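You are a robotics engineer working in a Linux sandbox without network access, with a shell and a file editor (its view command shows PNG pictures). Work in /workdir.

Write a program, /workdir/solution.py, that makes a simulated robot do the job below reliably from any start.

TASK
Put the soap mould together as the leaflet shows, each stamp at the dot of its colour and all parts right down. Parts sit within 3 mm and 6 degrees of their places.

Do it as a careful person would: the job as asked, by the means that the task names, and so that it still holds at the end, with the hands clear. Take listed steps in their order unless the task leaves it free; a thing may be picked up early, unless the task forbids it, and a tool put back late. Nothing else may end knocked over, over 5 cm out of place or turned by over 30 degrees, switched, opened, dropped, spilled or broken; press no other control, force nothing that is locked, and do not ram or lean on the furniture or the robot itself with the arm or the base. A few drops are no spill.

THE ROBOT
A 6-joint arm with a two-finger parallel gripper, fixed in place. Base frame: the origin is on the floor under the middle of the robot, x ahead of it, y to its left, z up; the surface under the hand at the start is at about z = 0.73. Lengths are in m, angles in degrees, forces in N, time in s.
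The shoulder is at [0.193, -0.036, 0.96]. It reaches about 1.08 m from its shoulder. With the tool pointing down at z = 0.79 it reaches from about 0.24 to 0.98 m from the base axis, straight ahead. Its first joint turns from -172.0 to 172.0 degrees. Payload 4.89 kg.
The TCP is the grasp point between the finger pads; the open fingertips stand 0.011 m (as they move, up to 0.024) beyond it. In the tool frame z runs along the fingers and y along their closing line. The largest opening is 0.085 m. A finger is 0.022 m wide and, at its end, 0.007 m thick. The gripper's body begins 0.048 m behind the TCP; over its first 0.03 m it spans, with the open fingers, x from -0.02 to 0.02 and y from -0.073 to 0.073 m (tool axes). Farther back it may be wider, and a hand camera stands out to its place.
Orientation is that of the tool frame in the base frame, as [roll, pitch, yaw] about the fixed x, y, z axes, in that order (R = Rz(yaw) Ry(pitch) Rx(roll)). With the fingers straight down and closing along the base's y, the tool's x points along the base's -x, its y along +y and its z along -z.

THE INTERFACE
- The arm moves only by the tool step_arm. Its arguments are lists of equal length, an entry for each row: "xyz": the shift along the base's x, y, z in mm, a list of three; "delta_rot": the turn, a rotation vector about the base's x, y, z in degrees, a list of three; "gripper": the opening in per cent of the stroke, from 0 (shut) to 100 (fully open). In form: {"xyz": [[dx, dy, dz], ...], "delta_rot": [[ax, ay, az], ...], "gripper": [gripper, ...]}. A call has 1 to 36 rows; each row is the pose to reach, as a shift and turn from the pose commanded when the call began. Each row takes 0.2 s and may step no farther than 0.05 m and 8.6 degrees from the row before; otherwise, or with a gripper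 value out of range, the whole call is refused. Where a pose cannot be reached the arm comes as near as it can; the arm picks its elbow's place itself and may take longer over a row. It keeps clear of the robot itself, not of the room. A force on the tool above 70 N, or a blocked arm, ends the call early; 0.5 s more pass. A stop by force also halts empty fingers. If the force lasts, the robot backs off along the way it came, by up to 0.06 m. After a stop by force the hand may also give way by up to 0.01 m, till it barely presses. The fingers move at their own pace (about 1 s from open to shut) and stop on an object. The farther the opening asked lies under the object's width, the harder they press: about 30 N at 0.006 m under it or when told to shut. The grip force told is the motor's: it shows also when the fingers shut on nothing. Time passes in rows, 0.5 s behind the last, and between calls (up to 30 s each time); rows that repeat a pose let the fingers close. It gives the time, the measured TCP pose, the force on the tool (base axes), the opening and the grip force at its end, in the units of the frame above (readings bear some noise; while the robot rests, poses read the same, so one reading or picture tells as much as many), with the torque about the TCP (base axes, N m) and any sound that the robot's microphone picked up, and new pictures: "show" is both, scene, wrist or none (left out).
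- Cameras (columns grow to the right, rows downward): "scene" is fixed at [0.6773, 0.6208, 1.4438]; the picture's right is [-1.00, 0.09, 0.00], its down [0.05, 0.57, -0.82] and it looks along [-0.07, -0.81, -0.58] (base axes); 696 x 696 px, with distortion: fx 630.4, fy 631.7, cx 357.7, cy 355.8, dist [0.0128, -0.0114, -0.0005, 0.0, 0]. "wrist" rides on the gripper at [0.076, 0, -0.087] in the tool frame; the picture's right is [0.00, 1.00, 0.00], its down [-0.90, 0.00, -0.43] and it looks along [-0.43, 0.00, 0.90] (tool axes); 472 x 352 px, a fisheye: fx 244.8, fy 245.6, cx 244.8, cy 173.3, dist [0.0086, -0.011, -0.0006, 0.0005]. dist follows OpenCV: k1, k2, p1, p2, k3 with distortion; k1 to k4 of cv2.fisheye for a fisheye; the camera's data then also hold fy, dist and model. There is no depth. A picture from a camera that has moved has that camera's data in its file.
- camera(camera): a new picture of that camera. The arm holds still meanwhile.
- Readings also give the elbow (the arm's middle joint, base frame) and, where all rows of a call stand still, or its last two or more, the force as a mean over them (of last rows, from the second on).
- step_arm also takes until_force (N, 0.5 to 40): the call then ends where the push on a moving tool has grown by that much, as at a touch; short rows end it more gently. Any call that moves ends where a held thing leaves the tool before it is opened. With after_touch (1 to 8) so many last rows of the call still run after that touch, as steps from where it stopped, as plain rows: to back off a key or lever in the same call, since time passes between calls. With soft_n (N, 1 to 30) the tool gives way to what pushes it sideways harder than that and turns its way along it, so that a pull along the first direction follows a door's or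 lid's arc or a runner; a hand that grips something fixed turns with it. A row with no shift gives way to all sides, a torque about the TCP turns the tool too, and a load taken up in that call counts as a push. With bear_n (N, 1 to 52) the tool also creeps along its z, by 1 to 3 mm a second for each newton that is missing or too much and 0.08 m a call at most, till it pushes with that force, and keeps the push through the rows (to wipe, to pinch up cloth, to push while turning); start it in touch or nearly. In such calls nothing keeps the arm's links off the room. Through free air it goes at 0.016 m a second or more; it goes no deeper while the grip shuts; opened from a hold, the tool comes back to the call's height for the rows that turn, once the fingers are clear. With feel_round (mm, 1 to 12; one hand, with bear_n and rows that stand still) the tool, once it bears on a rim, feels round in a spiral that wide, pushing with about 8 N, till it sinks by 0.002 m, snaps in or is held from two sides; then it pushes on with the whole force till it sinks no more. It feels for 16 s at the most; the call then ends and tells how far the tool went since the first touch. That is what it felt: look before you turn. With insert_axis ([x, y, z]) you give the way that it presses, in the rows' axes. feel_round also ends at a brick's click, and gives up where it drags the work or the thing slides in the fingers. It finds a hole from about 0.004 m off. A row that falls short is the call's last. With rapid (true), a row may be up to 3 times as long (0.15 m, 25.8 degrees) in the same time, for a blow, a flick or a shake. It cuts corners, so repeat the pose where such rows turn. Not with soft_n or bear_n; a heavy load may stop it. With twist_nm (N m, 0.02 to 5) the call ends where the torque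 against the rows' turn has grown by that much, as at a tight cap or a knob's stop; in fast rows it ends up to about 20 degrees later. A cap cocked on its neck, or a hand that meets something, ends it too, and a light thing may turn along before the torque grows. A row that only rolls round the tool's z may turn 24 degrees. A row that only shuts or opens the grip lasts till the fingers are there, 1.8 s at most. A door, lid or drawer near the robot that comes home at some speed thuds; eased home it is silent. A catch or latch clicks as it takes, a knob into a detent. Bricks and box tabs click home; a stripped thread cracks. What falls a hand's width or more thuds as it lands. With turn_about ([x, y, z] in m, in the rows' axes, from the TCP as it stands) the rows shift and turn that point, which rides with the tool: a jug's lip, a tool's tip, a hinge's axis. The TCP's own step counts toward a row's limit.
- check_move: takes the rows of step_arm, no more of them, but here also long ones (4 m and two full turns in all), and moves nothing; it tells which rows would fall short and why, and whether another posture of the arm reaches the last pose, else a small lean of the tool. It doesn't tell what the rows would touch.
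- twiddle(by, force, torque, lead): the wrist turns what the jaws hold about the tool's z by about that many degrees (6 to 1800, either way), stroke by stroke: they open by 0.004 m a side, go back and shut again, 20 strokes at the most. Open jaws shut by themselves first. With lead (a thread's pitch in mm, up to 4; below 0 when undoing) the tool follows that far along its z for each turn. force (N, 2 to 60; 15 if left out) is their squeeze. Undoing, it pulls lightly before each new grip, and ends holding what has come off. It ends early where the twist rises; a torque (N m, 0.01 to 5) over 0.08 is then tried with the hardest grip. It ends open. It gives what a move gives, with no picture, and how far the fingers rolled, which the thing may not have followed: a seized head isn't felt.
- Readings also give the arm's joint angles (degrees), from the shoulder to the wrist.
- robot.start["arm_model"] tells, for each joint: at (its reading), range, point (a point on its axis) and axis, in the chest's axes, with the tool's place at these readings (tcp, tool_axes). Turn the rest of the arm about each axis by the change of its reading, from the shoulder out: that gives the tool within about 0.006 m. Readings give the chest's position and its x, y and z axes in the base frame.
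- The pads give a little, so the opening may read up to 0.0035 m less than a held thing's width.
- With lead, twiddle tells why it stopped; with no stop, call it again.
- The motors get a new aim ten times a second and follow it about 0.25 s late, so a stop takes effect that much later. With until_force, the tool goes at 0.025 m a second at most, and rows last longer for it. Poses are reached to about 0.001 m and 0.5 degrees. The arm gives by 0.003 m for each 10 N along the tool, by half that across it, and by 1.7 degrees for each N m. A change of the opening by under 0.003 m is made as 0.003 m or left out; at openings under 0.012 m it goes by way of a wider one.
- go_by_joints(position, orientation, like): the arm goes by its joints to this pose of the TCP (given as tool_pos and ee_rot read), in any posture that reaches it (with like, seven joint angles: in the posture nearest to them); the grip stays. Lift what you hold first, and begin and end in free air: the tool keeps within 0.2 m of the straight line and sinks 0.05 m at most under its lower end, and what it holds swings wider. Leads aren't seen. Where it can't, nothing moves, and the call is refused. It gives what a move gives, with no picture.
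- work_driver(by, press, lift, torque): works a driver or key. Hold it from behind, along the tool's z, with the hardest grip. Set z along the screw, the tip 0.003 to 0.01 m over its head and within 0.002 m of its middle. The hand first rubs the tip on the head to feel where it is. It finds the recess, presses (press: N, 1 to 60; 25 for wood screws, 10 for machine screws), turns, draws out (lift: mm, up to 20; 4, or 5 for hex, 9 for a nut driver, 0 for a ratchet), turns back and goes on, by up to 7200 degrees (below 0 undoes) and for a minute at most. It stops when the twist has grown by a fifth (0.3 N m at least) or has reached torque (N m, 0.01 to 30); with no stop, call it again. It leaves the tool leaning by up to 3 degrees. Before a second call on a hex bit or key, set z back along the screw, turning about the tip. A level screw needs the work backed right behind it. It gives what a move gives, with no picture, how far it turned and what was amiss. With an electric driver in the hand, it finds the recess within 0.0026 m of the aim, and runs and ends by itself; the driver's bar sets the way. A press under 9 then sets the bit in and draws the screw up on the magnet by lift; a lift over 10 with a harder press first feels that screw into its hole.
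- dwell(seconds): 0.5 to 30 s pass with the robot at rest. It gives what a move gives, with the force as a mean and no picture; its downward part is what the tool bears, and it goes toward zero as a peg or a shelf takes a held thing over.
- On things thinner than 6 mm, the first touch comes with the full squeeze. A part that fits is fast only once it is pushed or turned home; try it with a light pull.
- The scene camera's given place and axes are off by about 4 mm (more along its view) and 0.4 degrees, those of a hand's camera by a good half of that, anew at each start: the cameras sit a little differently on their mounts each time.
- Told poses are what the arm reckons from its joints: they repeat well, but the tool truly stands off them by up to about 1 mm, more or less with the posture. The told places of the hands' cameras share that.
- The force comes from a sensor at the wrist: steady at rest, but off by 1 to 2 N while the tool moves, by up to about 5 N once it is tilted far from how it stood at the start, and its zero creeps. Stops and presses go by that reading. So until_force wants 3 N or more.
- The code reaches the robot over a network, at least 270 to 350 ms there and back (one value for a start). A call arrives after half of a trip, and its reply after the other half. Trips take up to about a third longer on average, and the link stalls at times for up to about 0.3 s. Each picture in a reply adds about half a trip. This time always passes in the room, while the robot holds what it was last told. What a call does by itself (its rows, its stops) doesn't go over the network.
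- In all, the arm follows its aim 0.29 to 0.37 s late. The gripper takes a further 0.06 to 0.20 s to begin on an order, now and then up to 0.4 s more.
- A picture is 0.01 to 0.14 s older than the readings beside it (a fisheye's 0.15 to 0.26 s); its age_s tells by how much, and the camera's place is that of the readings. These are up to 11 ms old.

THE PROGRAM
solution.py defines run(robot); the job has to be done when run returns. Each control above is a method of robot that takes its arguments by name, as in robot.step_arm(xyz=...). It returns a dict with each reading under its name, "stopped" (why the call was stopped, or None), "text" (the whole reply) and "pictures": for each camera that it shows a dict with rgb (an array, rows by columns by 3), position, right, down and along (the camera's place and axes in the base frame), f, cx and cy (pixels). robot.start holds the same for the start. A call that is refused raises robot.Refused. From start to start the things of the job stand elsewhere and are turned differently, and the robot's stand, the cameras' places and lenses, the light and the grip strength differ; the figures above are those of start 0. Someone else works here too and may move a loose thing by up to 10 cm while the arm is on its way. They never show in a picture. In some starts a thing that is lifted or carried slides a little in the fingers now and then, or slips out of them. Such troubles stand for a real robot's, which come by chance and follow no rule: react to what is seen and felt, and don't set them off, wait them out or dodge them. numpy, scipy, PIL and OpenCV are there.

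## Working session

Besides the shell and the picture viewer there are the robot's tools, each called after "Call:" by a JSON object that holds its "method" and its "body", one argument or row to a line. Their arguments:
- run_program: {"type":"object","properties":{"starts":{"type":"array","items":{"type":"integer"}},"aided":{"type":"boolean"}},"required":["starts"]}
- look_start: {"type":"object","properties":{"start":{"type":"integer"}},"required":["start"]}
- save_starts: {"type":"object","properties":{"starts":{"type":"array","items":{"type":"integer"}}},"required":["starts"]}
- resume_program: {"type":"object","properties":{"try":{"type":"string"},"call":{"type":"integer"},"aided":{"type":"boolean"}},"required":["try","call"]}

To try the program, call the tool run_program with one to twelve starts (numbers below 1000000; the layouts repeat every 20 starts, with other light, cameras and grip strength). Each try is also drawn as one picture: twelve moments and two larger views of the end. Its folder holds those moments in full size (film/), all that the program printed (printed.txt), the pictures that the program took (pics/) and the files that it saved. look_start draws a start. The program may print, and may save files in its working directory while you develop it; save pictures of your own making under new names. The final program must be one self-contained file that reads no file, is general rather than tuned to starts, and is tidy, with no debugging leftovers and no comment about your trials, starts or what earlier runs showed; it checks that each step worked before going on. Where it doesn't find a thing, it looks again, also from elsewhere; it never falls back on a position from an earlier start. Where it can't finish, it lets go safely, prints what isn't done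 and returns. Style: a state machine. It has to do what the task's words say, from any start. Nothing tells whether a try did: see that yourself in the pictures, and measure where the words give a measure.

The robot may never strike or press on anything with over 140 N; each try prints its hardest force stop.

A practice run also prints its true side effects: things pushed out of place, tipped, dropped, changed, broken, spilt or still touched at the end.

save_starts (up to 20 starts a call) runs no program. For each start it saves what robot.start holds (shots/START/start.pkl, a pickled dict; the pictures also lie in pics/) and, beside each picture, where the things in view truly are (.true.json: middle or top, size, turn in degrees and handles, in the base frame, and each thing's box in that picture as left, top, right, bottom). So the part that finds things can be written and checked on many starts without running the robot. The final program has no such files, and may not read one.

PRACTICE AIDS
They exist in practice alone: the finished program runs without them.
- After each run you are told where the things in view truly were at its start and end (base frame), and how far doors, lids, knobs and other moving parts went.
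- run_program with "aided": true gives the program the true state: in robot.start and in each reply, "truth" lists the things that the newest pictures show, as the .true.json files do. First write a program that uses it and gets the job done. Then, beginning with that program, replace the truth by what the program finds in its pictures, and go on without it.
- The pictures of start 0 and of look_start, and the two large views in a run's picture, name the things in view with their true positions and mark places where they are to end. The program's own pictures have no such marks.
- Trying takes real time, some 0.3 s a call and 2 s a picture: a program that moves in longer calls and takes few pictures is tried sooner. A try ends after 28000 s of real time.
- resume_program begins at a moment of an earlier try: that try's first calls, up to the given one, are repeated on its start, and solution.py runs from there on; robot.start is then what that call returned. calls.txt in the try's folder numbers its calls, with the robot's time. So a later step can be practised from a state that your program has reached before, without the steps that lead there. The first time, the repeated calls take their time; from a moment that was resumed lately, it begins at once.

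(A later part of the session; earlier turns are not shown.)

```bash
cd /workdir && cat src/a_geometry.py src/b_shapes.py src/e_kit.py
```

```text
"""Puts the soap mould together as its leaflet shows.

The hand camera is calibrated on the mould bed. Every thing is found by its colour and then
placed exactly by fitting the edges of its shape. A state machine takes the parts in the
leaflet's order, turns over or fetches those that cannot be taken as they lie, lines each one up
with its seat by sight, lowers it under a force guard and checks it before going on.

Lengths are in mm. A pose is a 4 x 4 matrix.
"""
import contextlib
import copy
import functools
import itertools
from dataclasses import dataclass, replace

import cv2
import numpy as np
from scipy import ndimage
from scipy.spatial import cKDTree
from scipy.spatial.transform import Rotation

UP = np.array([0.0, 0.0, 1.0])
inverse = np.linalg.inv


# ---------------------------------------------------------------- poses

def pose(position=(0, 0, 0), rotation=np.eye(3)):
    matrix = np.eye(4)
    matrix[:3, :3] = rotation
    matrix[:3, 3] = position
    return matrix


def shift(x=0.0, y=0.0, z=0.0):
    return pose((x, y, z))


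def turn(axis, degrees):
    """A turn about the x, y or z axis."""
    return pose(rotation=Rotation.from_euler(axis, degrees, degrees=True).as_matrix())


def apply(matrix, points):
    return np.asarray(points) @ matrix[:3, :3].T + matrix[:3, 3]


def from_twist(twist):
    """The pose of a shift and a rotation vector."""
    return pose(twist[:3], cv2.Rodrigues(np.array(twist[3:], float))[0])


def to_twist(matrix):
    return np.r_[matrix[:3, 3], Rotation.from_matrix(matrix[:3, :3]).as_rotvec()]


def gap_between(first, second):
    """The distance and the angle in degrees from one pose to another."""
    cosine = (np.sum(first[:3, :3] * second[:3, :3]) - 1) / 2
    return (np.linalg.norm(first[:3, 3] - second[:3, 3]),
            np.degrees(np.arccos(np.clip(cosine, -1, 1))))


def heading(matrix):
    return np.degrees(np.arctan2(matrix[1, 0], matrix[0, 0]))


def unit(vectors):
    return vectors / (np.linalg.norm(vectors, axis=-1, keepdims=True) + 1e-12)


def moved(matrix, offset):
    """The pose, or poses, shifted along the base axes."""
    shifted = matrix.copy()
    shifted[..., :3, 3] += offset
    return shifted


def box(x, y, z):
    """Low and high corner of a box; a single number stands for a width about zero."""
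    return np.array([(-s / 2, s / 2) if np.isscalar(s) else sorted(s) for s in (x, y, z)], float).T


def corners(bounds):
    """The corners of a box or of several."""
    ends = np.array(list(itertools.product((0, 1), repeat=3)))
    return bounds[..., ends, [0, 1, 2]].reshape(-1, 3)


def transposed(matrices):
    return matrices.swapaxes(-1, -2)


def apply_each(poses, points):
    return points @ transposed(poses[:, :3, :3]) + poses[:, None, :3, 3]




# ---------------------------------------------------------------- shapes

def grid(bounds, spacing):
    """Evenly spread points in a box, half a step in from its sides."""
    counts = np.maximum(np.round((bounds[1] - bounds[0]) / spacing), 1).astype(int)
    shares = np.stack(np.meshgrid(*[(np.arange(n) + 0.5) / n for n in counts], indexing="ij"), -1)
    return bounds[0] + shares.reshape(-1, 3) * (bounds[1] - bounds[0])


def screened(points, eye, boxes):
    """Which points have one of the boxes between them and the eye."""
    ray = eye - points
    ray[abs(ray) < 1e-9] = 1e-9
    low, high = ((boxes[None, :, end] - points[:, None]) / ray[:, None] for end in (0, 1))
    enter, leave = np.minimum(low, high).max(2), np.maximum(low, high).min(2)
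    return ((leave > np.maximum(enter, 0)) & (enter < 1)).any(1)


def circle(x, y, z, radius, spacing):
    """Points on a level circle, and their outward directions."""
    angles = np.linspace(0, 2 * np.pi, max(12, int(2 * np.pi * radius / spacing)), endpoint=False)
    radial = np.c_[np.cos(angles), np.sin(angles), 0 * angles]
    return (x, y, z) + radius * radial, radial


class Shape:
    """A solid of boxes less cuts, with rings drawn on level faces. It stands on its origin."""

    def __init__(self, solids, cuts=(), rings=(), spacing=2.5):
        self.solids, self.spacing = np.array(solids), spacing
        self.bounds = np.array([self.solids[:, 0].min(0), self.solids[:, 1].max(0)])
        self.centre, self.size = self.bounds.mean(0), self.bounds[1] - self.bounds[0]
        every = np.array(list(solids) + list(cuts))
        ticks = [np.unique(np.clip(every[:, :, a], *self.bounds[:, a])) for a in range(3)]
        middles = np.stack(np.meshgrid(*[(t[1:] + t[:-1]) / 2 for t in ticks], indexing="ij"), -1)
        inside = np.array([np.all((middles > b[0]) & (middles < b[1]), -1) for b in every])
        cells = inside[:len(solids)].any(0) & ~inside[len(solids):].any(0)
        self.boxes = self._merge(cells, ticks)
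        lines = list(self._lines(cells, ticks, spacing))
        for x, y, z, radius, side in rings:
            points, radial = circle(x, y, z, radius, spacing)
            lines.append((points, np.cross(UP, radial), side * UP, side * UP))
        self.lines = self._table(lines)
        self.skin, self.normals = self.surface(self.solids, 0.05, 2 * spacing)
        self.halo = self.surface(self.solids, 5, 2 * spacing)[0]

    @staticmethod
    def _merge(cells, ticks):
        left, boxes = cells.copy(), []
        while left.any():
            low = np.argwhere(left)[0]
            high = low + 1
            for axis in range(3):
                while high[axis] < left.shape[axis]:
                    high[axis] += 1
                    if not cells[tuple(map(slice, low, high))].all():
                        high[axis] -= 1
                        break
            left[tuple(map(slice, low, high))] = False
            boxes.append([[t[i] for t, i in zip(ticks, end)] for end in (low, high)])
        return np.array(boxes)

    @staticmethod
    def _lines(cells, ticks, spacing):
        """The convex edges: their points, direction and the normals of both faces."""
        axes = np.eye(3)
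        for axis, a, b in ((0, 1, 2), (1, 2, 0), (2, 0, 1)):
            padded = np.pad(cells, 1).transpose(axis, a, b)
            for i, j in np.ndindex(len(ticks[a]), len(ticks[b])):
                around = padded[:, i:i + 2, j:j + 2]
                convex = around.sum((1, 2)) == 1
                for start, end in np.flatnonzero(np.diff(convex.astype(int))).reshape(-1, 2):
                    ends = np.zeros((2, 3))
                    ends[:, axis] = ticks[axis][[start, end]] + (1, -1)
                    ends[:, a], ends[:, b] = ticks[a][i], ticks[b][j]
                    signs = 1 - 2 * np.argwhere(around[start + 1])[0]
                    if ends[1, axis] > ends[0, axis]:
                        yield grid(ends, spacing), axes[axis], signs[0] * axes[a], signs[1] * axes[b]

    @staticmethod
    def _table(lines):
        """Point, direction, first normal, second normal and line number of every edge sample."""
        return [np.concatenate(column) for column in zip(*(
            [*np.broadcast_arrays(*line), np.full(len(line[0]), number)]
            for number, line in enumerate(lines)))]

    @staticmethod
    def surface(solids, grow, spacing):
        """Points on the outside of boxes that have grown by so much, and their normals."""
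        grown, patches = solids + [[-grow], [grow]], []
        for solid, axis, end in itertools.product(grown, range(3), (0, 1)):
            face = solid.copy()
            face[:, axis] = solid[end, axis]
            if np.sort(face[1] - face[0])[1] > 3:
                patches.append(np.broadcast_arrays(grid(face, spacing), np.eye(3)[axis] * (2 * end - 1)))
        points, normals = np.concatenate(patches, 1)
        buried = np.all((points[:, None] > grown[:, 0] + 0.01) & (points[:, None] < grown[:, 1] - 0.01), 2).any(1)
        return points[~buried], normals[~buried]

    def lines_from(self, eye):
        return self.lines

    def edges(self, eye):
        """The edge samples that the eye sees: point, direction, outward, on the outline, line number."""
        points, along, first, second, numbers = self.lines_from(eye)
        facing = sum((np.sum(normal * (eye - points), 1) > 0) * 1 for normal in (first, second))
        outward = first + second
        seen = np.flatnonzero(facing > 0)
        seen = seen[~screened(points[seen] + 0.03 * outward[seen], eye, self.boxes)]
        return points[seen], along[seen], outward[seen], facing[seen] == 1, numbers[seen]


class Round(Shape):
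    """Cylinders (radius, bottom, top) about the z axis; the first is bare metal, the rest is coloured."""

    def __init__(self, cylinders, spacing=1.5):
        super().__init__([box(2 * r, 2 * r, (low, high)) for r, low, high in cylinders], spacing=spacing)
        self.cylinders = cylinders
        self.boxes = self.boxes * (0.7, 0.7, 1)
        coloured = self.solids[1:] * (0.71, 0.71, 1)
        self.skin, self.normals = self.surface(coloured, 0.05, 2 * spacing)
        self.halo = self.surface(coloured, 7, 2 * spacing)[0]

    def lines_from(self, eye):
        toward = unit(eye * (1, 1, 0))
        side = np.cross(UP, toward)
        lines = []
        for radius, low, high in self.cylinders:
            for sign in (1, -1):
                points = grid(box(0, 0, (low, high)), self.spacing) + sign * radius * side
                lines.append((points, UP, sign * side + toward, sign * side - toward))
            for height, normal in ((low, -UP), (high, UP)):
                points, radial = circle(0, 0, height, radius, self.spacing)
                lines.append((points, np.cross(UP, radial), radial, normal))
        return self._table(lines)


def with_lead(x, y, top, lead=1.5, rise=2.0):
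    """A block whose bottom edges are chamfered."""
    return [box(x, y, (rise, top)), box(x - 2 * lead, y - 2 * lead, (0, rise))]


POCKETS = (-72, -24, 24, 72)
SLOTS = (0, -48, 48)
BED_TOP, GROOVE_FLOOR, GROOVE_Y, HOLE_X, END_X, DOT_Y = 22, 17, 36, 124, 100, -55

BED = Shape([box(300, 130, (0, BED_TOP))],
            [box((x - 15.5, x + 15.5), 41, (GROOVE_FLOOR, BED_TOP)) for x in POCKETS]
            + [box(277, (y - 8.5, y + 8.5), (GROOVE_FLOOR, BED_TOP)) for y in (-GROOVE_Y, GROOVE_Y)],
            [(x, DOT_Y, BED_TOP, 7, 1) for x in POCKETS]
            + [(x, y, GROOVE_FLOOR, 3.5, 1) for x in (-HOLE_X, HOLE_X) for y in (-GROOVE_Y, GROOVE_Y)],
            spacing=4)
STAMP = Shape([box(42, 54, (5, 13.5))] + with_lead(30, 40, 5), spacing=2)
LONG_WALL = Shape(with_lead(276, 16, 45),
                  [box((x - 2.5, x + 2.5), (3, 8), (0, 45)) for x in SLOTS]
                  + [box((x - 6.5, x + 6.5), y, (0, 45))
                     for x in (-END_X, END_X) for y in ((3, 8), (-8, -5.5))],
                  [(x, 0, z, 3.5, side) for x in (-HOLE_X, HOLE_X) for z, side in ((0, -1), (45, 1))],
                  spacing=3)
SHORT_WALL = Shape(with_lead(12, 65, 40, lead=2, rise=2.5), spacing=2)
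DIVIDER = Shape(with_lead(4, 65, 40, lead=1) + [box(4, 24, (40, 56))], spacing=2)
YOKE = Shape([box(12, 94, (22, 32)), box(12, (42, 47), (0, 22)), box(12, (-47, -42), (0, 22))], spacing=2)
PIN = Round([(2.8, 2, 53.5), (8.4, 53.5, 68.5), (5.8, 68.5, 71)])
PIN_HEAD = np.array([0, 0, 61.0])
PIN_RESTS = np.array([UP, (0, 0.9945, 0.1045)])     # which way is up when it stands and when it lies
STAMP_BOARD = Shape([box(230, 290, (0, 12)), box(170, (10, 90), (12, 26)), box(200, (118, 142), (12, 37))],
                    spacing=6)
WALL_BOARD = Shape([box(230, 290, (0, 12))]
                   + [box((75, 95), (y - 40, y + 40), (12, 24)) for y in (-70, 70)], spacing=6)


# ---------------------------------------------------------------- the kit

TABLE_Z = 730.0
STAND, FLIPPED, ON_X, ON_Y = np.eye(4), turn("x", 180), turn("y", 90), turn("x", 90)
ON_EITHER_X, ON_EITHER_Y = (ON_X, ON_X.T), (ON_Y, ON_Y.T)
HALF_TURNS = (STAND, turn("z", 180))


def about(height, rotation):
    """A turn about a point on the z axis."""
    return shift(z=height) @ rotation @ shift(z=-height)


@dataclass
class Kind:
    name: str
    rests: tuple = (STAND,)        # the ways it may be found lying
    twins: tuple = ()              # turns that leave it looking nearly the same
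    stands: tuple = ()             # the ways it may be set down on the table
    grips: tuple = ()              # blocks of it that the jaws may take, and across which axis
    symmetries: tuple = HALF_TURNS
    entry: float = 0.0             # how deep it goes into its seat
    berth: tuple = (0, 0, 0)       # how far it keeps aside, off its neighbours, till it is nearly there
    weight: float = 0.2


KINDS = {
    BED: Kind("mould bed"),
    STAMP_BOARD: Kind("stamp board"),
    WALL_BOARD: Kind("wall board"),
    STAMP: Kind("stamp", (STAND, ON_X, ON_Y), [about(9.25, FLIPPED)],
                (STAND, *ON_EITHER_X, FLIPPED), [(STAMP.solids[0], 1), (STAMP.solids[0], 0)],
                entry=5),
    LONG_WALL: Kind("long wall", (STAND, ON_Y), [about(22.5, turn(axis, 180)) for axis in "xyz"],
                    (STAND, *ON_EITHER_X, *ON_EITHER_Y), [(LONG_WALL.bounds, 1), (LONG_WALL.bounds, 2)],
                    symmetries=(STAND,), entry=5, berth=(0, -2, 0), weight=1.5),
    SHORT_WALL: Kind("short wall", (STAND, ON_X, ON_Y), [about(20, FLIPPED)],
                     (STAND, *ON_EITHER_Y, *ON_EITHER_X), [(SHORT_WALL.bounds, axis) for axis in range(3)],
                     entry=40),
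    DIVIDER: Kind("divider", (STAND, ON_X, ON_Y, FLIPPED), (), ON_EITHER_X,
                  [(box(4, 24, (20, 56)), 0), (DIVIDER.solids[0], 0),
                   (DIVIDER.solids[0], 1), (DIVIDER.solids[2], 1)], entry=40),
    YOKE: Kind("yoke", (STAND, ON_X, ON_Y, FLIPPED), (), (STAND, *ON_EITHER_Y, *ON_EITHER_X),
               [(YOKE.solids[0], 0), (YOKE.solids[0], 2)], entry=22, weight=1.0),
    PIN: Kind("pin", (STAND, ON_Y), (), (ON_Y,),
              [(box(16.8, 10, (53.5, 69)), 0), (box(5.6, 7, (25, 53)), 0), (box(6, 6, (0, 71)), 2)],
              symmetries=[turn("z", angle) for angle in range(0, 360, 30)], entry=53.5),
}
STAMP_COLOURS = ("purple", "green", "yellow", "pink")
KIT = [(LONG_WALL, "wood", 2), *((STAMP, colour, 1) for colour in STAMP_COLOURS),
       (SHORT_WALL, "wood", 2), (YOKE, "yellow", 2), (PIN, "red", 4), (DIVIDER, "white", 3)]
RACK_PLACES = ([(DIVIDER, shift(x, 50, 12)) for x in (-65, 0, 65)]
               + [(PIN, shift(x, 130, 12)) for x in (-81, -27, 27, 81)])


def name_of(shape, colour):
    return (colour + " " if shape is STAMP else "") + KINDS[shape].name


@dataclass(eq=False)
class Seat:
    """A part's place on the bed, and the step of the leaflet that fills it."""
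    step: int
    shape: Shape
    colour: str
    place: np.ndarray
    part: Thing = None
    doubts: int = 0

    @property
    def name(self):
        return name_of(self.shape, self.colour)

    def poses(self, bed):
        return bed.pose @ self.place @ np.array(KINDS[self.shape].symmetries)

    def nearest(self, part, bed):
        """The pose in this seat that is turned least from the part's."""
        return min(self.poses(bed), key=lambda place: gap_between(part.pose, place)[1])

    def misfit(self, part, bed):
        """How far the part is from this seat: aside (mm), too high at its worst corner (mm), turned (degrees)."""
        place = self.nearest(part, bed)
        offsets = apply(part.pose, corners(self.shape.bounds)) - apply(place, corners(self.shape.bounds))
        tilt = np.degrees(np.arccos(min(part.pose[2, 2], 1)))
        return np.array([np.linalg.norm(offsets.mean(0)[:2]), offsets[:, 2].max(),
                         tilt if self.shape is PIN else gap_between(part.pose, place)[1]])


def leaflet(dots):
    """The seats in the leaflet's order, given the colours of the dots along the bed."""
    wall_top = GROOVE_FLOOR + LONG_WALL.size[2]
    steps = [
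        [(STAMP, colour, shift(x, 0, GROOVE_FLOOR)) for x, colour in zip(POCKETS, dots)],
        [(LONG_WALL, "wood", turn("z", angle) @ shift(0, -GROOVE_Y, GROOVE_FLOOR)) for angle in (180, 0)],
        [(PIN, "red", shift(x, y, wall_top - KINDS[PIN].entry))
         for y in (GROOVE_Y, -GROOVE_Y) for x in (-HOLE_X, HOLE_X)],
        [(SHORT_WALL, "wood", shift(x, 0, BED_TOP)) for x in (-END_X, END_X)],
        [(DIVIDER, "white", shift(x, 0, BED_TOP)) for x in SLOTS],
        [(YOKE, "yellow", shift(x, 0, wall_top - KINDS[YOKE].entry)) for x in (-END_X, END_X)],
    ]
    return [Seat(number, *seat) for number, step in enumerate(steps) for seat in step]
```

```bash
cd /workdir && cat src/f_find.py; cat src/d_arm.py
```

```text
# ---------------------------------------------------------------- finding things

def disc(radius):
    return cv2.getStructuringElement(cv2.MORPH_ELLIPSE, (2 * radius + 1, 2 * radius + 1))


def colour_map(view, colours):
    smooth = cv2.GaussianBlur(view.rgb, (0, 0), 0.7)
    return sum(view.camera.chance(colour, smooth) for colour in colours)


def vote(views, maps, points):
    """The mean of the views' maps at the points; a single view counts half."""
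    total, count = np.zeros(points.shape[:-1], np.float32), 0
    for view, values in zip(views, maps):
        rows, columns, seen = view.locate(points)
        total += values[rows, columns] * seen
        count = count + seen
    return total / np.maximum(count, min(2, len(views)))


class Plan:
    """A grid of level points round a frame's origin."""

    def __init__(self, frame, length, depth, cell):
        self.frame, self.cell = frame, cell
        self.low, self.size = np.array([-length / 2, -depth / 2]), (length // cell, depth // cell)
        self.local = grid(box(length, depth, 0), cell).reshape(*self.size, 3)
        self.points = apply(frame, self.local)

    def read(self, values, points):
        cells = ((apply(inverse(self.frame), points)[..., :2] - self.low) // self.cell).astype(int)
        return values[tuple(np.clip(cells[..., a], 0, self.size[a] - 1) for a in (0, 1))]


class Table(Plan):
    """How far each place lies inside the table top, and how far from the tall things behind the bed."""

    def __init__(self, frame, views):
        super().__init__(frame, 1800, 1200, 6)
        share = vote(views, [colour_map(view, ("table", "board")) for view in views], self.points)
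        under_bed = np.all(abs(self.local[..., :2]) < BED.size[:2] / 2 + 12, -1)
        plain, glimpsed = (ndimage.binary_opening(share > least, disc(2)) | under_bed for least in (0.6, 0.25))
        near = ndimage.binary_propagation(under_bed, mask=ndimage.binary_dilation(plain, disc(9)))
        bare = np.uint8(ndimage.binary_propagation(plain & near, mask=glimpsed))
        top = cv2.fillConvexPoly(np.zeros_like(bare), cv2.convexHull(cv2.findNonZero(bare)), 1) > 0
        low = ndimage.binary_fill_holes(cv2.morphologyEx(bare, cv2.MORPH_CLOSE, disc(14)))
        tall = np.logical_or.accumulate(~low & (self.local[..., 1] > 110), 1)
        self.inside = ndimage.distance_transform_edt(top & ~tall) * self.cell
        self.room = ndimage.distance_transform_edt(~tall) * self.cell

    def mask(self, view):
        """The pixels of a view that have the table top behind them."""
        rows, columns, seen = view.locate(self.points[self.inside > 0])
        mask = np.zeros(view.usable.shape, np.uint8)
        mask[rows[seen], columns[seen]] = 1
        return cv2.morphologyEx(mask, cv2.MORPH_CLOSE, disc(12))


def flat_places(shape, colours, views, plan, count=1, ground=()):
    """The likeliest level places of a big flat thing, but for a half turn, each with its score."""
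    maps = [colour_map(view, colours) - colour_map(view, ground) for view in views]
    seen = vote(views, maps, plan.points + UP * shape.solids[0, 1, 2])
    span = int(np.linalg.norm(shape.size) / 2 / plan.cell) + 6
    offsets = (np.indices((2 * span + 1,) * 2).transpose(1, 2, 0) - span) * plan.cell
    yaws, scores, places = range(0, 180, 3), [], []
    for yaw in yaws:
        beyond = np.max(abs(offsets @ turn("z", yaw)[:2, :2]) - shape.size[:2] / 2, -1)
        inner, outer = beyond < 0, (beyond > 0) & (beyond < 25)
        scores.append(cv2.filter2D(seen, -1, np.float32(inner / inner.sum() - outer / outer.sum())))
    scores = np.array(scores)
    for _ in range(count):
        yaw, row, column = np.unravel_index(scores.argmax(), scores.shape)
        places.append((scores.max(), plan.frame @ shift(*plan.local[row, column]) @ turn("z", yaws[yaw])))
        scores[:, np.linalg.norm(plan.local - plan.local[row, column], axis=-1) < shape.size[:2].min()] = -1
    return places


def find_boards(views, table, known):
    """The two boards, told apart by their racks."""
    fits = []
    for _, place in flat_places(WALL_BOARD, ("board",), views, table, 2, ground=("table",)):
        tries = [Thing(shape, "board", place @ half) for shape in (STAMP_BOARD, WALL_BOARD) for half in HALF_TURNS]
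        near = views_of(tries[0], views)
        for board in tries * bool(near):
            align([board], near, known, slack=LEVEL)
        fits.append([(credit(board, near, known), board) for board in tries])
    pairs = [pair for pair in itertools.product(*fits) if pair[0][1].shape is not pair[1][1].shape]
    return [board for worth, board in max(pairs, key=lambda pair: pair[0][0] + pair[1][0]) if worth > 0.05]


def read_dots(bed, views):
    """How well the bed's dots match the stamps' colours, and in which order they do so best."""
    spots = apply(bed.pose, [grid(box(6, 6, 0), 2) + (x, DOT_Y, BED_TOP) for x in POCKETS])
    hues = unit(np.array([np.mean(TINTS[colour][:2], 0) for colour in STAMP_COLOURS]))
    likeness, count = np.zeros((4, 4)), np.full((4, 1), 1e-9)
    for view in views:
        rows, columns, seen = view.locate(spots)
        tints = tint(view.rgb[rows, columns].mean(1), view.camera.grey)
        weights = seen.all(1)[:, None] * np.linalg.norm(tints, axis=1, keepdims=True)
        likeness, count = likeness + weights * (unit(tints) @ hues.T), count + weights
    return max((np.mean((likeness / count)[range(4), order]), [STAMP_COLOURS[i] for i in order])
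               for order in itertools.permutations(range(4)))


def views_of(thing, views, count=5):
    """The nearest views that show a good part of the thing."""
    points = apply(thing.pose, thing.shape.skin[::7])
    showing = [view for view in views if view.locate(points)[2].mean() > 0.35]
    return sorted(showing, key=lambda view: np.linalg.norm(view.pose[:3, 3] - thing.centre))[:count]


def credit(thing, views, others):
    """How well the views bear out the thing, from 0 to 1: its edges and its colour both count."""
    return edge_share(thing, views, others)[0] * colour_share(thing, views, others)[0] ** 2


def support_gap(thing, others):
    """How far the thing floats above all that could carry it; negative where it sinks in."""
    gaps = [box_gaps((inverse(other.pose) @ thing.pose)[None], thing.shape.solids, other.shape.boxes)[0]
            for other in others]
    return min([lowest(thing.pose[None], thing.shape.solids)[0] - TABLE_Z, *gaps])


def pin_pose(head, way):
    """The pose of a pin whose shaft points that way from its head."""
    across = unit(np.cross(way, UP) + (1e-6, 0, 0))
    return pose(head, np.c_[across, np.cross(across, way), -way]) @ shift(*-PIN_HEAD)


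def shaft_poses(pin, views, others, count=3):
    """The pin as it is, and turned about its head to where the views show something like its shaft."""
    head = apply(pin.pose, PIN_HEAD)
    rises = np.linspace(-1, 1, 6000)
    around = np.arange(len(rises)) * np.pi * (3 - np.sqrt(5))
    ways = np.c_[np.sqrt(1 - rises ** 2)[:, None] * np.c_[np.cos(around), np.sin(around)], rises]
    ways = ways[(rises < 0.5) & (head[2] + PIN_HEAD[2] * rises > TABLE_Z - 2)]
    points = head + ways[:, None] * np.arange(15, 58, 3.5)[:, None]
    total, number = 0, 0
    for view in views:
        side = unit(np.cross(ways[:, None], points - view.pose[:3, 3]))
        picture = cv2.GaussianBlur(np.float32(view.rgb), (0, 0), 0.6)
        left, *inside, right = (blend(picture, view.pixels(apply(inverse(view.pose), points + side * offset)))
                                for offset in (-4.6, -1.5, 0, 1.5, 4.6))
        ridge = np.minimum(*(np.linalg.norm(np.array(inside) - flank, axis=-1) for flank in (left, right))).mean(0)
        seen = view.shows(points.reshape(-1, 3), others).reshape(ridge.shape)
        total, number = total + np.sum(seen * ridge / (ridge + 12), 1), number + seen.sum(1)
    scores = total / np.maximum(number, 0.6 * len(views) * points.shape[1])
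    poses = [pin_pose(head, -pin.pose[:3, 2])]
    for _ in range(count):
        way = ways[scores.argmax()]
        scores[ways @ way > 0.97] = 0
        poses.append(pin_pose(head, way))
    return poses


def best_twin(thing, views, others):
    """Of the poses that look nearly alike the one that fits best; in doubt the more upright one."""
    poses = [thing.pose @ twin for twin in (STAND, *KINDS[thing.shape].twins)]
    twins = [thing.at(place) for place in (shaft_poses(thing, views, others) if thing.shape is PIN else poses)]
    for twin in twins:
        align([twin], views, others, NEAR)
    return max(twins, key=lambda twin: credit(twin, views, others) + 0.05 * twin.pose[2, 2]
               + 0.06 * np.clip(support_gap(twin, others) + 1.5, -4, 0))


def righted(thing, upward, views, others):
    """The thing turned till that direction points up, and fitted so."""
    frame = shift(*thing.heart)
    righting = pose(rotation=Rotation.align_vectors(UP, upward)[0].as_matrix())
    level = thing.at(frame @ righting @ inverse(frame) @ thing.pose)
    align([level], views, others, (3, 3, 2, 1.5), (2, 2, 2, 0.03, 0.03, 2), frame)
    return level


def levelled(thing, views, others):
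    """The thing as it would rest on a level face, if the views bear that out about as well as its own pose."""
    rests = PIN_RESTS if thing.shape is PIN else np.vstack([np.eye(3), -np.eye(3)])
    upward = max(rests @ thing.pose[:3, :3].T, key=lambda way: way[2])
    if upward[2] < np.cos(np.radians(20)):
        return thing
    level = righted(thing, upward, views, others)
    return level if credit(level, views, others) > 0.9 * credit(thing, views, others) else thing


def is_known(thing, others):
    return any(other.shape is thing.shape and np.linalg.norm(other.heart - thing.heart) < 9 for other in others)


def confirmed(thing, views, others, slack, least=0.28):
    """The thing with its pose refined if the views show it about where it is expected, else None."""
    thing, views = thing.at(thing.pose), views_of(thing, views)
    if not views or is_known(thing, others):
        return None
    align([thing], views, others, NEAR, slack)
    return thing if credit(thing, views, others) > least else None


class Search:
    """Finds things of known shape where several views agree on their colour."""
    FINE, HEIGHT = 2.5, 102

    def __init__(self, views, table, random):
        self.views, self.random, self.wanted = views, random, table.inside > 0
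        heights = np.arange(table.cell / 2, self.HEIGHT, table.cell)
        self.voxels = np.float32(table.points[self.wanted][:, None] + heights[:, None] * UP)
        self.ground = [colour_map(view, ("table", "board", "bed")) for view in views]
        self.on_table = [table.mask(view) for view in views]
        self.pixels = []
        for view in views:
            rows, columns, seen = view.locate(self.voxels)
            self.pixels.append(np.int32(np.where(seen, rows * view.rgb.shape[1] + columns, -1)))
        self.count = np.maximum(sum(np.uint8(pixels >= 0) for pixels in self.pixels), 2)

    def _maps(self, colour, known):
        """For each view: positive where the colour is not yet accounted for, negative on the ground."""
        maps = []
        for view, ground, on_table in zip(self.views, self.ground, self.on_table):
            taken = 1 - on_table if colour in ("wood", "white", "red") else np.zeros_like(on_table)
            for thing in known:
                if thing.colour == colour:
                    view.paint(taken, thing)
            maps.append(np.where(cv2.dilate(taken, disc(2)), 0, colour_map(view, (colour,)) - ground))
        return maps

    def _clusters(self, maps):
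        """Groups of voxels that most views see in the colour, the weightiest first."""
        votes = sum(np.append(cv2.dilate(values, disc(1)), 0)[pixels]
                    for values, pixels in zip(maps, self.pixels)) / self.count
        hull = np.zeros((*self.wanted.shape, votes.shape[1]), bool)
        hull[self.wanted] = votes > 0.45
        labels = ndimage.label(hull, np.ones((3, 3, 3)))[0][self.wanted]
        weights = np.bincount(labels.ravel(), np.maximum(votes, 0).ravel() ** 3)[1:]
        return [self.voxels[labels == label + 1] for label in np.argsort(-weights)[:6] if weights[label] > 3]

    def _climb(self, shape, rest, seeds, low, volume):
        """Random search for the pose that puts the shape's skin in the voted volume and its halo outside."""
        middle = shape.skin.mean(0)
        samples = np.float32(np.vstack([self.random.choice(shape.skin, 80), self.random.choice(shape.halo, 60)])
                             - middle)
        radii = np.sqrt(np.sum(shape.size ** 2) - shape.size ** 2) / 2
        centres = self.random.choice(seeds, 2500) + self.random.normal(0, 2, (2500, 3))
        turns = Rotation.from_euler("z", self.random.uniform(0, 7, (2500, 1))).as_matrix() @ rest[:3, :3]
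        for spread in (6, 5, 4, 3, 2.5, 2, 1.5, 1, 0.7, 0):
            below = (turns[:, 2] @ (corners(shape.solids) - middle).T).min(1)
            centres[:, 2] = np.maximum(centres[:, 2], TABLE_Z - below)
            cells = (samples @ np.float32(transposed(turns)) + np.float32(centres - low)[:, None]) / self.FINE
            values = volume.take(np.ravel_multi_index(np.int32(cells).T, volume.shape, mode="clip"))
            scores = values[:80].mean(0) - 0.4 * np.maximum(values[80:], 0).mean(0)
            best = np.repeat(np.argsort(-scores)[:30], 10)
            nudge = self.random.normal(0, spread, (300, 6)) * (np.arange(300) % 10 > 0)[:, None]
            centres = centres[best] + nudge[:, :3] * 0.7
            turns = turns[best] @ Rotation.from_rotvec(nudge[:, 3:] / radii).as_matrix()
        return scores.max(), pose(centres[0], turns[0]) @ shift(*-middle)

    def find(self, shape, colour, known):
        """One more thing of this shape and colour besides the known ones, or None."""
        maps = self._maps(colour, known)
        best, best_credit = None, 0.22
        for seeds in self._clusters(maps):
            bounds = np.array([seeds.min(0) - 15, seeds.max(0) + 15], float)
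            counts = np.ceil((bounds[1] - bounds[0]) / self.FINE).astype(int)
            bounds[1] = bounds[0] + counts * self.FINE
            if np.linalg.norm(bounds[1] - bounds[0]) < np.ptp(shape.skin, axis=0).max():
                continue
            points = np.float32(grid(bounds, self.FINE)).reshape(*counts, 3)
            near = [i for i, view in enumerate(self.views) if view.locate(seeds)[2].any()]
            volume = vote([self.views[i] for i in near], [maps[i] for i in near], points)
            guesses = [self._climb(shape, rest, seeds, bounds[0], volume) for rest in KINDS[shape].rests]
            for score, place in guesses:
                thing = Thing(shape, colour, place)
                views = views_of(thing, self.views)
                if score < max(0.1, 0.75 * max(s for s, _ in guesses)) or len(views) < 2:
                    continue
                align([thing], views, known)
                thing = best_twin(thing, views, known)
                worth = credit(thing, views, known)
                fresh = vote(self.views, maps, apply(thing.pose, shape.skin)).mean()
                if DEBUG: print('   ', KINDS[shape].name, colour, len(seeds), round(score, 2), 'credit', round(worth, 2), 'fresh', round(fresh, 2), thing.centre, thing.pose[2, :3], len(views))
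                if worth > best_credit and fresh > 0.25 and support_gap(thing, known) < 12:
                    best, best_credit = thing, worth
            if best_credit > 0.45:
                break
        return best


DEBUG = False
# ---------------------------------------------------------------- the arm

DOWN = turn("y", 180)


def tip_reach(opening):
    """How far the fingertips stand beyond the TCP; they swing forward as the jaws close."""
    return np.sqrt(57.5 ** 2 - (opening / 2 - 5.7) ** 2) - 33.0


def finger_boxes(opening, closed=None):
    """Boxes in the tool frame round the gripper, or round all that it sweeps while closing so far."""
    closed = opening if closed is None else closed
    inner, outer, tip, drawn_back = closed / 2, opening / 2, tip_reach(closed), tip_reach(opening)
    fingers = [box(width, (side * inner, side * (outer + thickness)), (drawn_back - back, tip - front))
               for width, thickness, front, back in ((22, 8, 0, 7), (22, 15, 6, 38), (36, 31, 38, 60))
               for side in (1, -1)]
    return np.array(fingers + [box(40, 2 * max(outer + 31, 62), (-95, tip - 62)), box(76, 86, (-160, -68))])


def hand_boxes(opening, closed=None, approach=0.0):
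    """The gripper with its camera and its plug, drawn out backward by the length of an approach."""
    boxes = np.vstack([finger_boxes(opening, closed),
                       [box((38, 90), 30, (-135, -79)), box((-70, -38), 38, (-170, -100))]])
    boxes[:, 0, 2] -= approach
    return boxes


def lowest(poses, boxes):
    return apply_each(poses, corners(boxes))[..., 2].min(1)


@dataclass
class Hand:
    """The gripper at an opening, with what it holds, in the tool frame."""
    opening: float
    load: Thing = None

    def least(self, measure, tools):
        """For each tool pose, the lesser of a measure of the gripper's boxes and of its load's."""
        values = measure(tools, hand_boxes(self.opening))
        return np.minimum(values, measure(tools @ self.load.pose, self.load.shape.solids)) if self.load else values


class Kinematics:
    """Closed-form model of the arm with the elbow up, its lengths taken from the robot's own data."""

    def __init__(self, start):
        model = start["arm_model"]
        points = np.array(model["point"]) * 1000
        side = np.array(model["axis"][1])
        self.base = np.array(start["chest position"]) * 1000 + points[0]
        self.upper, self.fore = (np.linalg.norm(np.cross(points[j] - points[i], side))
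                                 for i, j in ((1, 3), (3, 4)))
        self.offset = (points[5] - points[0]) @ side
        self.link = abs((points[6] - points[5]) @ np.array(model["axis"][5]))
        self.hand = (np.array(model["tcp"]) * 1000 - points[5]) @ np.array(model["axis"][6])
        limits = np.delete(np.array(model["range"]), 2, 0) + [4, -4]
        limits[0, 0], limits[2, 0], limits[4] = -106, 14, (25, 155)    # clear of its own body, never stretched out
        self.limits = np.radians(limits)

    def _plane(self, first):
        zero = np.zeros_like(first)
        return (np.stack([np.cos(first), np.sin(first), zero], -1),
                np.stack([-np.sin(first), np.cos(first), zero], -1))

    def solve(self, tools):
        """Joint angles for tool poses, and whether each pose is within reach."""
        across, axis = tools[..., :3, 0], tools[..., :3, 2]
        wrist = tools[..., :3, 3] - self.hand * axis - self.base
        radius = np.maximum(np.hypot(wrist[..., 0], wrist[..., 1]), self.offset)
        first = np.arctan2(wrist[..., 1], wrist[..., 0]) - np.arcsin(self.offset / radius)
        out, side = self._plane(first)
        link = unit(np.cross(axis, side))
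        end = wrist - self.link * link
        far, high = np.sum(end * out, -1), end[..., 2]
        bend = np.arccos(np.clip((far ** 2 + high ** 2 - self.upper ** 2 - self.fore ** 2)
                                 / (2 * self.upper * self.fore), -1, 1))
        second = np.arctan2(far, high) - np.arctan2(self.fore * np.sin(bend),
                                                    self.upper + self.fore * np.cos(bend))
        fourth = second + bend - np.arctan2(-link[..., 2], np.sum(link * out, -1))
        fifth = np.arccos(np.clip(np.sum(axis * side, -1), -1, 1))
        sixth = np.arctan2(np.sum(np.cross(across, link) * axis, -1), -np.sum(link * across, -1))
        joints = np.stack([first, second, bend, fourth, fifth, sixth], -1)
        within = np.all((joints > self.limits[:, 0]) & (joints < self.limits[:, 1]), -1)
        return joints, within & (far > 200)

    def reaches(self, tools):
        return self.solve(np.asarray(tools))[1]

    def _chain(self, joints):
        out, side = self._plane(joints[:, 0])
        _, second, bend, fourth, fifth, _ = joints.T[..., None]

        def leaning(angle):
            return np.sin(angle) * out + np.cos(angle) * UP

        elbow = self.base + self.upper * leaning(second)
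        end = elbow + self.fore * leaning(second + bend)
        link = leaning(second + bend - fourth + np.pi / 2)
        axis = np.sin(fifth) * np.cross(side, link) + np.cos(fifth) * side
        return elbow, end, end + self.offset * side, link, axis

    def tools(self, joints):
        _, _, knee, link, axis = self._chain(joints)
        across = -link * np.cos(joints[:, 5:]) - np.cross(axis, link) * np.sin(joints[:, 5:])
        tools = np.tile(np.eye(4), (len(joints), 1, 1))
        tools[:, :3] = np.stack([across, np.cross(axis, across), axis,
                                 knee + self.link * link + self.hand * axis], -1)
        return tools

    def balls(self, tools):
        """For each tool pose the centres of balls that enclose the forearm and the wrist, and their radii."""
        elbow, end, knee, link, axis = self._chain(self.solve(tools)[0])
        wrist = knee + self.link * link
        centres = np.stack([*np.linspace(elbow, end, 7), (end + knee) / 2, knee, knee - 20 * link,
                            wrist, wrist + 50 * axis, wrist + 95 * axis], 1)
        return centres, np.r_[np.full(10, 58.0), 52, 48, 44]

    def swing(self, start, end, bow=0.0):
        """Close-set poses from start to end as the joints would move, at an even slope and bowed inward."""
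        first, last = self.solve(np.array([start, end]))[0]
        count = int(max(gap_between(start, end)[0] / 15, np.degrees(abs(last - first).max()) / 3, bow / 5)) + 1
        shares = np.arange(1, count + 1) / count
        tools = self.tools(first + shares[:, None] * (last - first))
        tools[:, 2, 3] = start[2, 3] + shares * (end[2, 3] - start[2, 3])
        tools = moved(tools, self.inward(tools) * bow * np.sin(np.pi * shares)[:, None])
        tools[-1] = end
        return tools

    def inward(self, tools):
        return unit((self.base - tools[..., :3, 3]) * (1, 1, 0))


def straight(start, end, step):
    """Poses on the straight way to the end, so many mm apart; a degree counts as 5.5 mm."""
    twist = to_twist(inverse(start) @ end)
    length = max(np.linalg.norm(twist[:3]), np.degrees(np.linalg.norm(twist[3:])) * 5.5)
    count = int(length / step) + 1
    return [start @ from_twist(twist * (i + 1) / count) for i in range(count)]


class Arm:
    """Moves the tool along given poses, always reckoning from its latest readings."""

    def __init__(self, robot):
        self.robot = robot
        self.model = Kinematics(robot.start)
        self._read(robot.start)
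        self.jaws = 85.0

    def _read(self, reply):
        rotation = Rotation.from_euler("xyz", reply["ee_rot"], degrees=True).as_matrix()
        self.tool = pose(np.array(reply["tool_pos"]) * 1000, rotation)
        self.opening = reply["opening"] * 1000
        self.stopped = reply.get("stopped")

    def _step(self, rows, **options):
        turns = Rotation.from_matrix(rows[:, :3, :3] @ self.tool[:3, :3].T)
        self._read(self.robot.step_arm(xyz=(rows[:, :3, 3] - self.tool[:3, 3]).tolist(),
                                       delta_rot=turns.as_rotvec(degrees=True).tolist(),
                                       gripper=[self.jaws / 0.85] * len(rows), **options))

    def run(self, rows, **options):
        """Steps through the poses; says whether the last one was reached without a stop."""
        rows = [row for last, goal in zip([self.tool, *rows], rows) for row in straight(last, goal, 41)]
        for start in range(0, len(rows), 36):
            chunk = np.array(rows[start:start + 36])
            self._step(chunk, **options)
            distance, angle = gap_between(self.tool, chunk[-1])
            if self.stopped or distance > 5 or angle > 3:
                return False
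        return True

    def go(self, target, step=20.0, **options):
        return self.run(straight(self.tool, target, step), **options)

    def follow(self, path):
        """Goes along close-set poses in the longest rows that are allowed."""
        rows, last = [], self.tool
        for here, ahead in zip(path, [*path[1:], None]):
            if ahead is None or np.any(np.array(gap_between(last, ahead)) > (40, 7.2)):
                rows.append(here)
                last = here
        return self.run(rows)

    def set_jaws(self, opening):
        self.jaws = float(np.clip(opening, 0, 85))
        self._step(np.array([self.tool] * 2))
```

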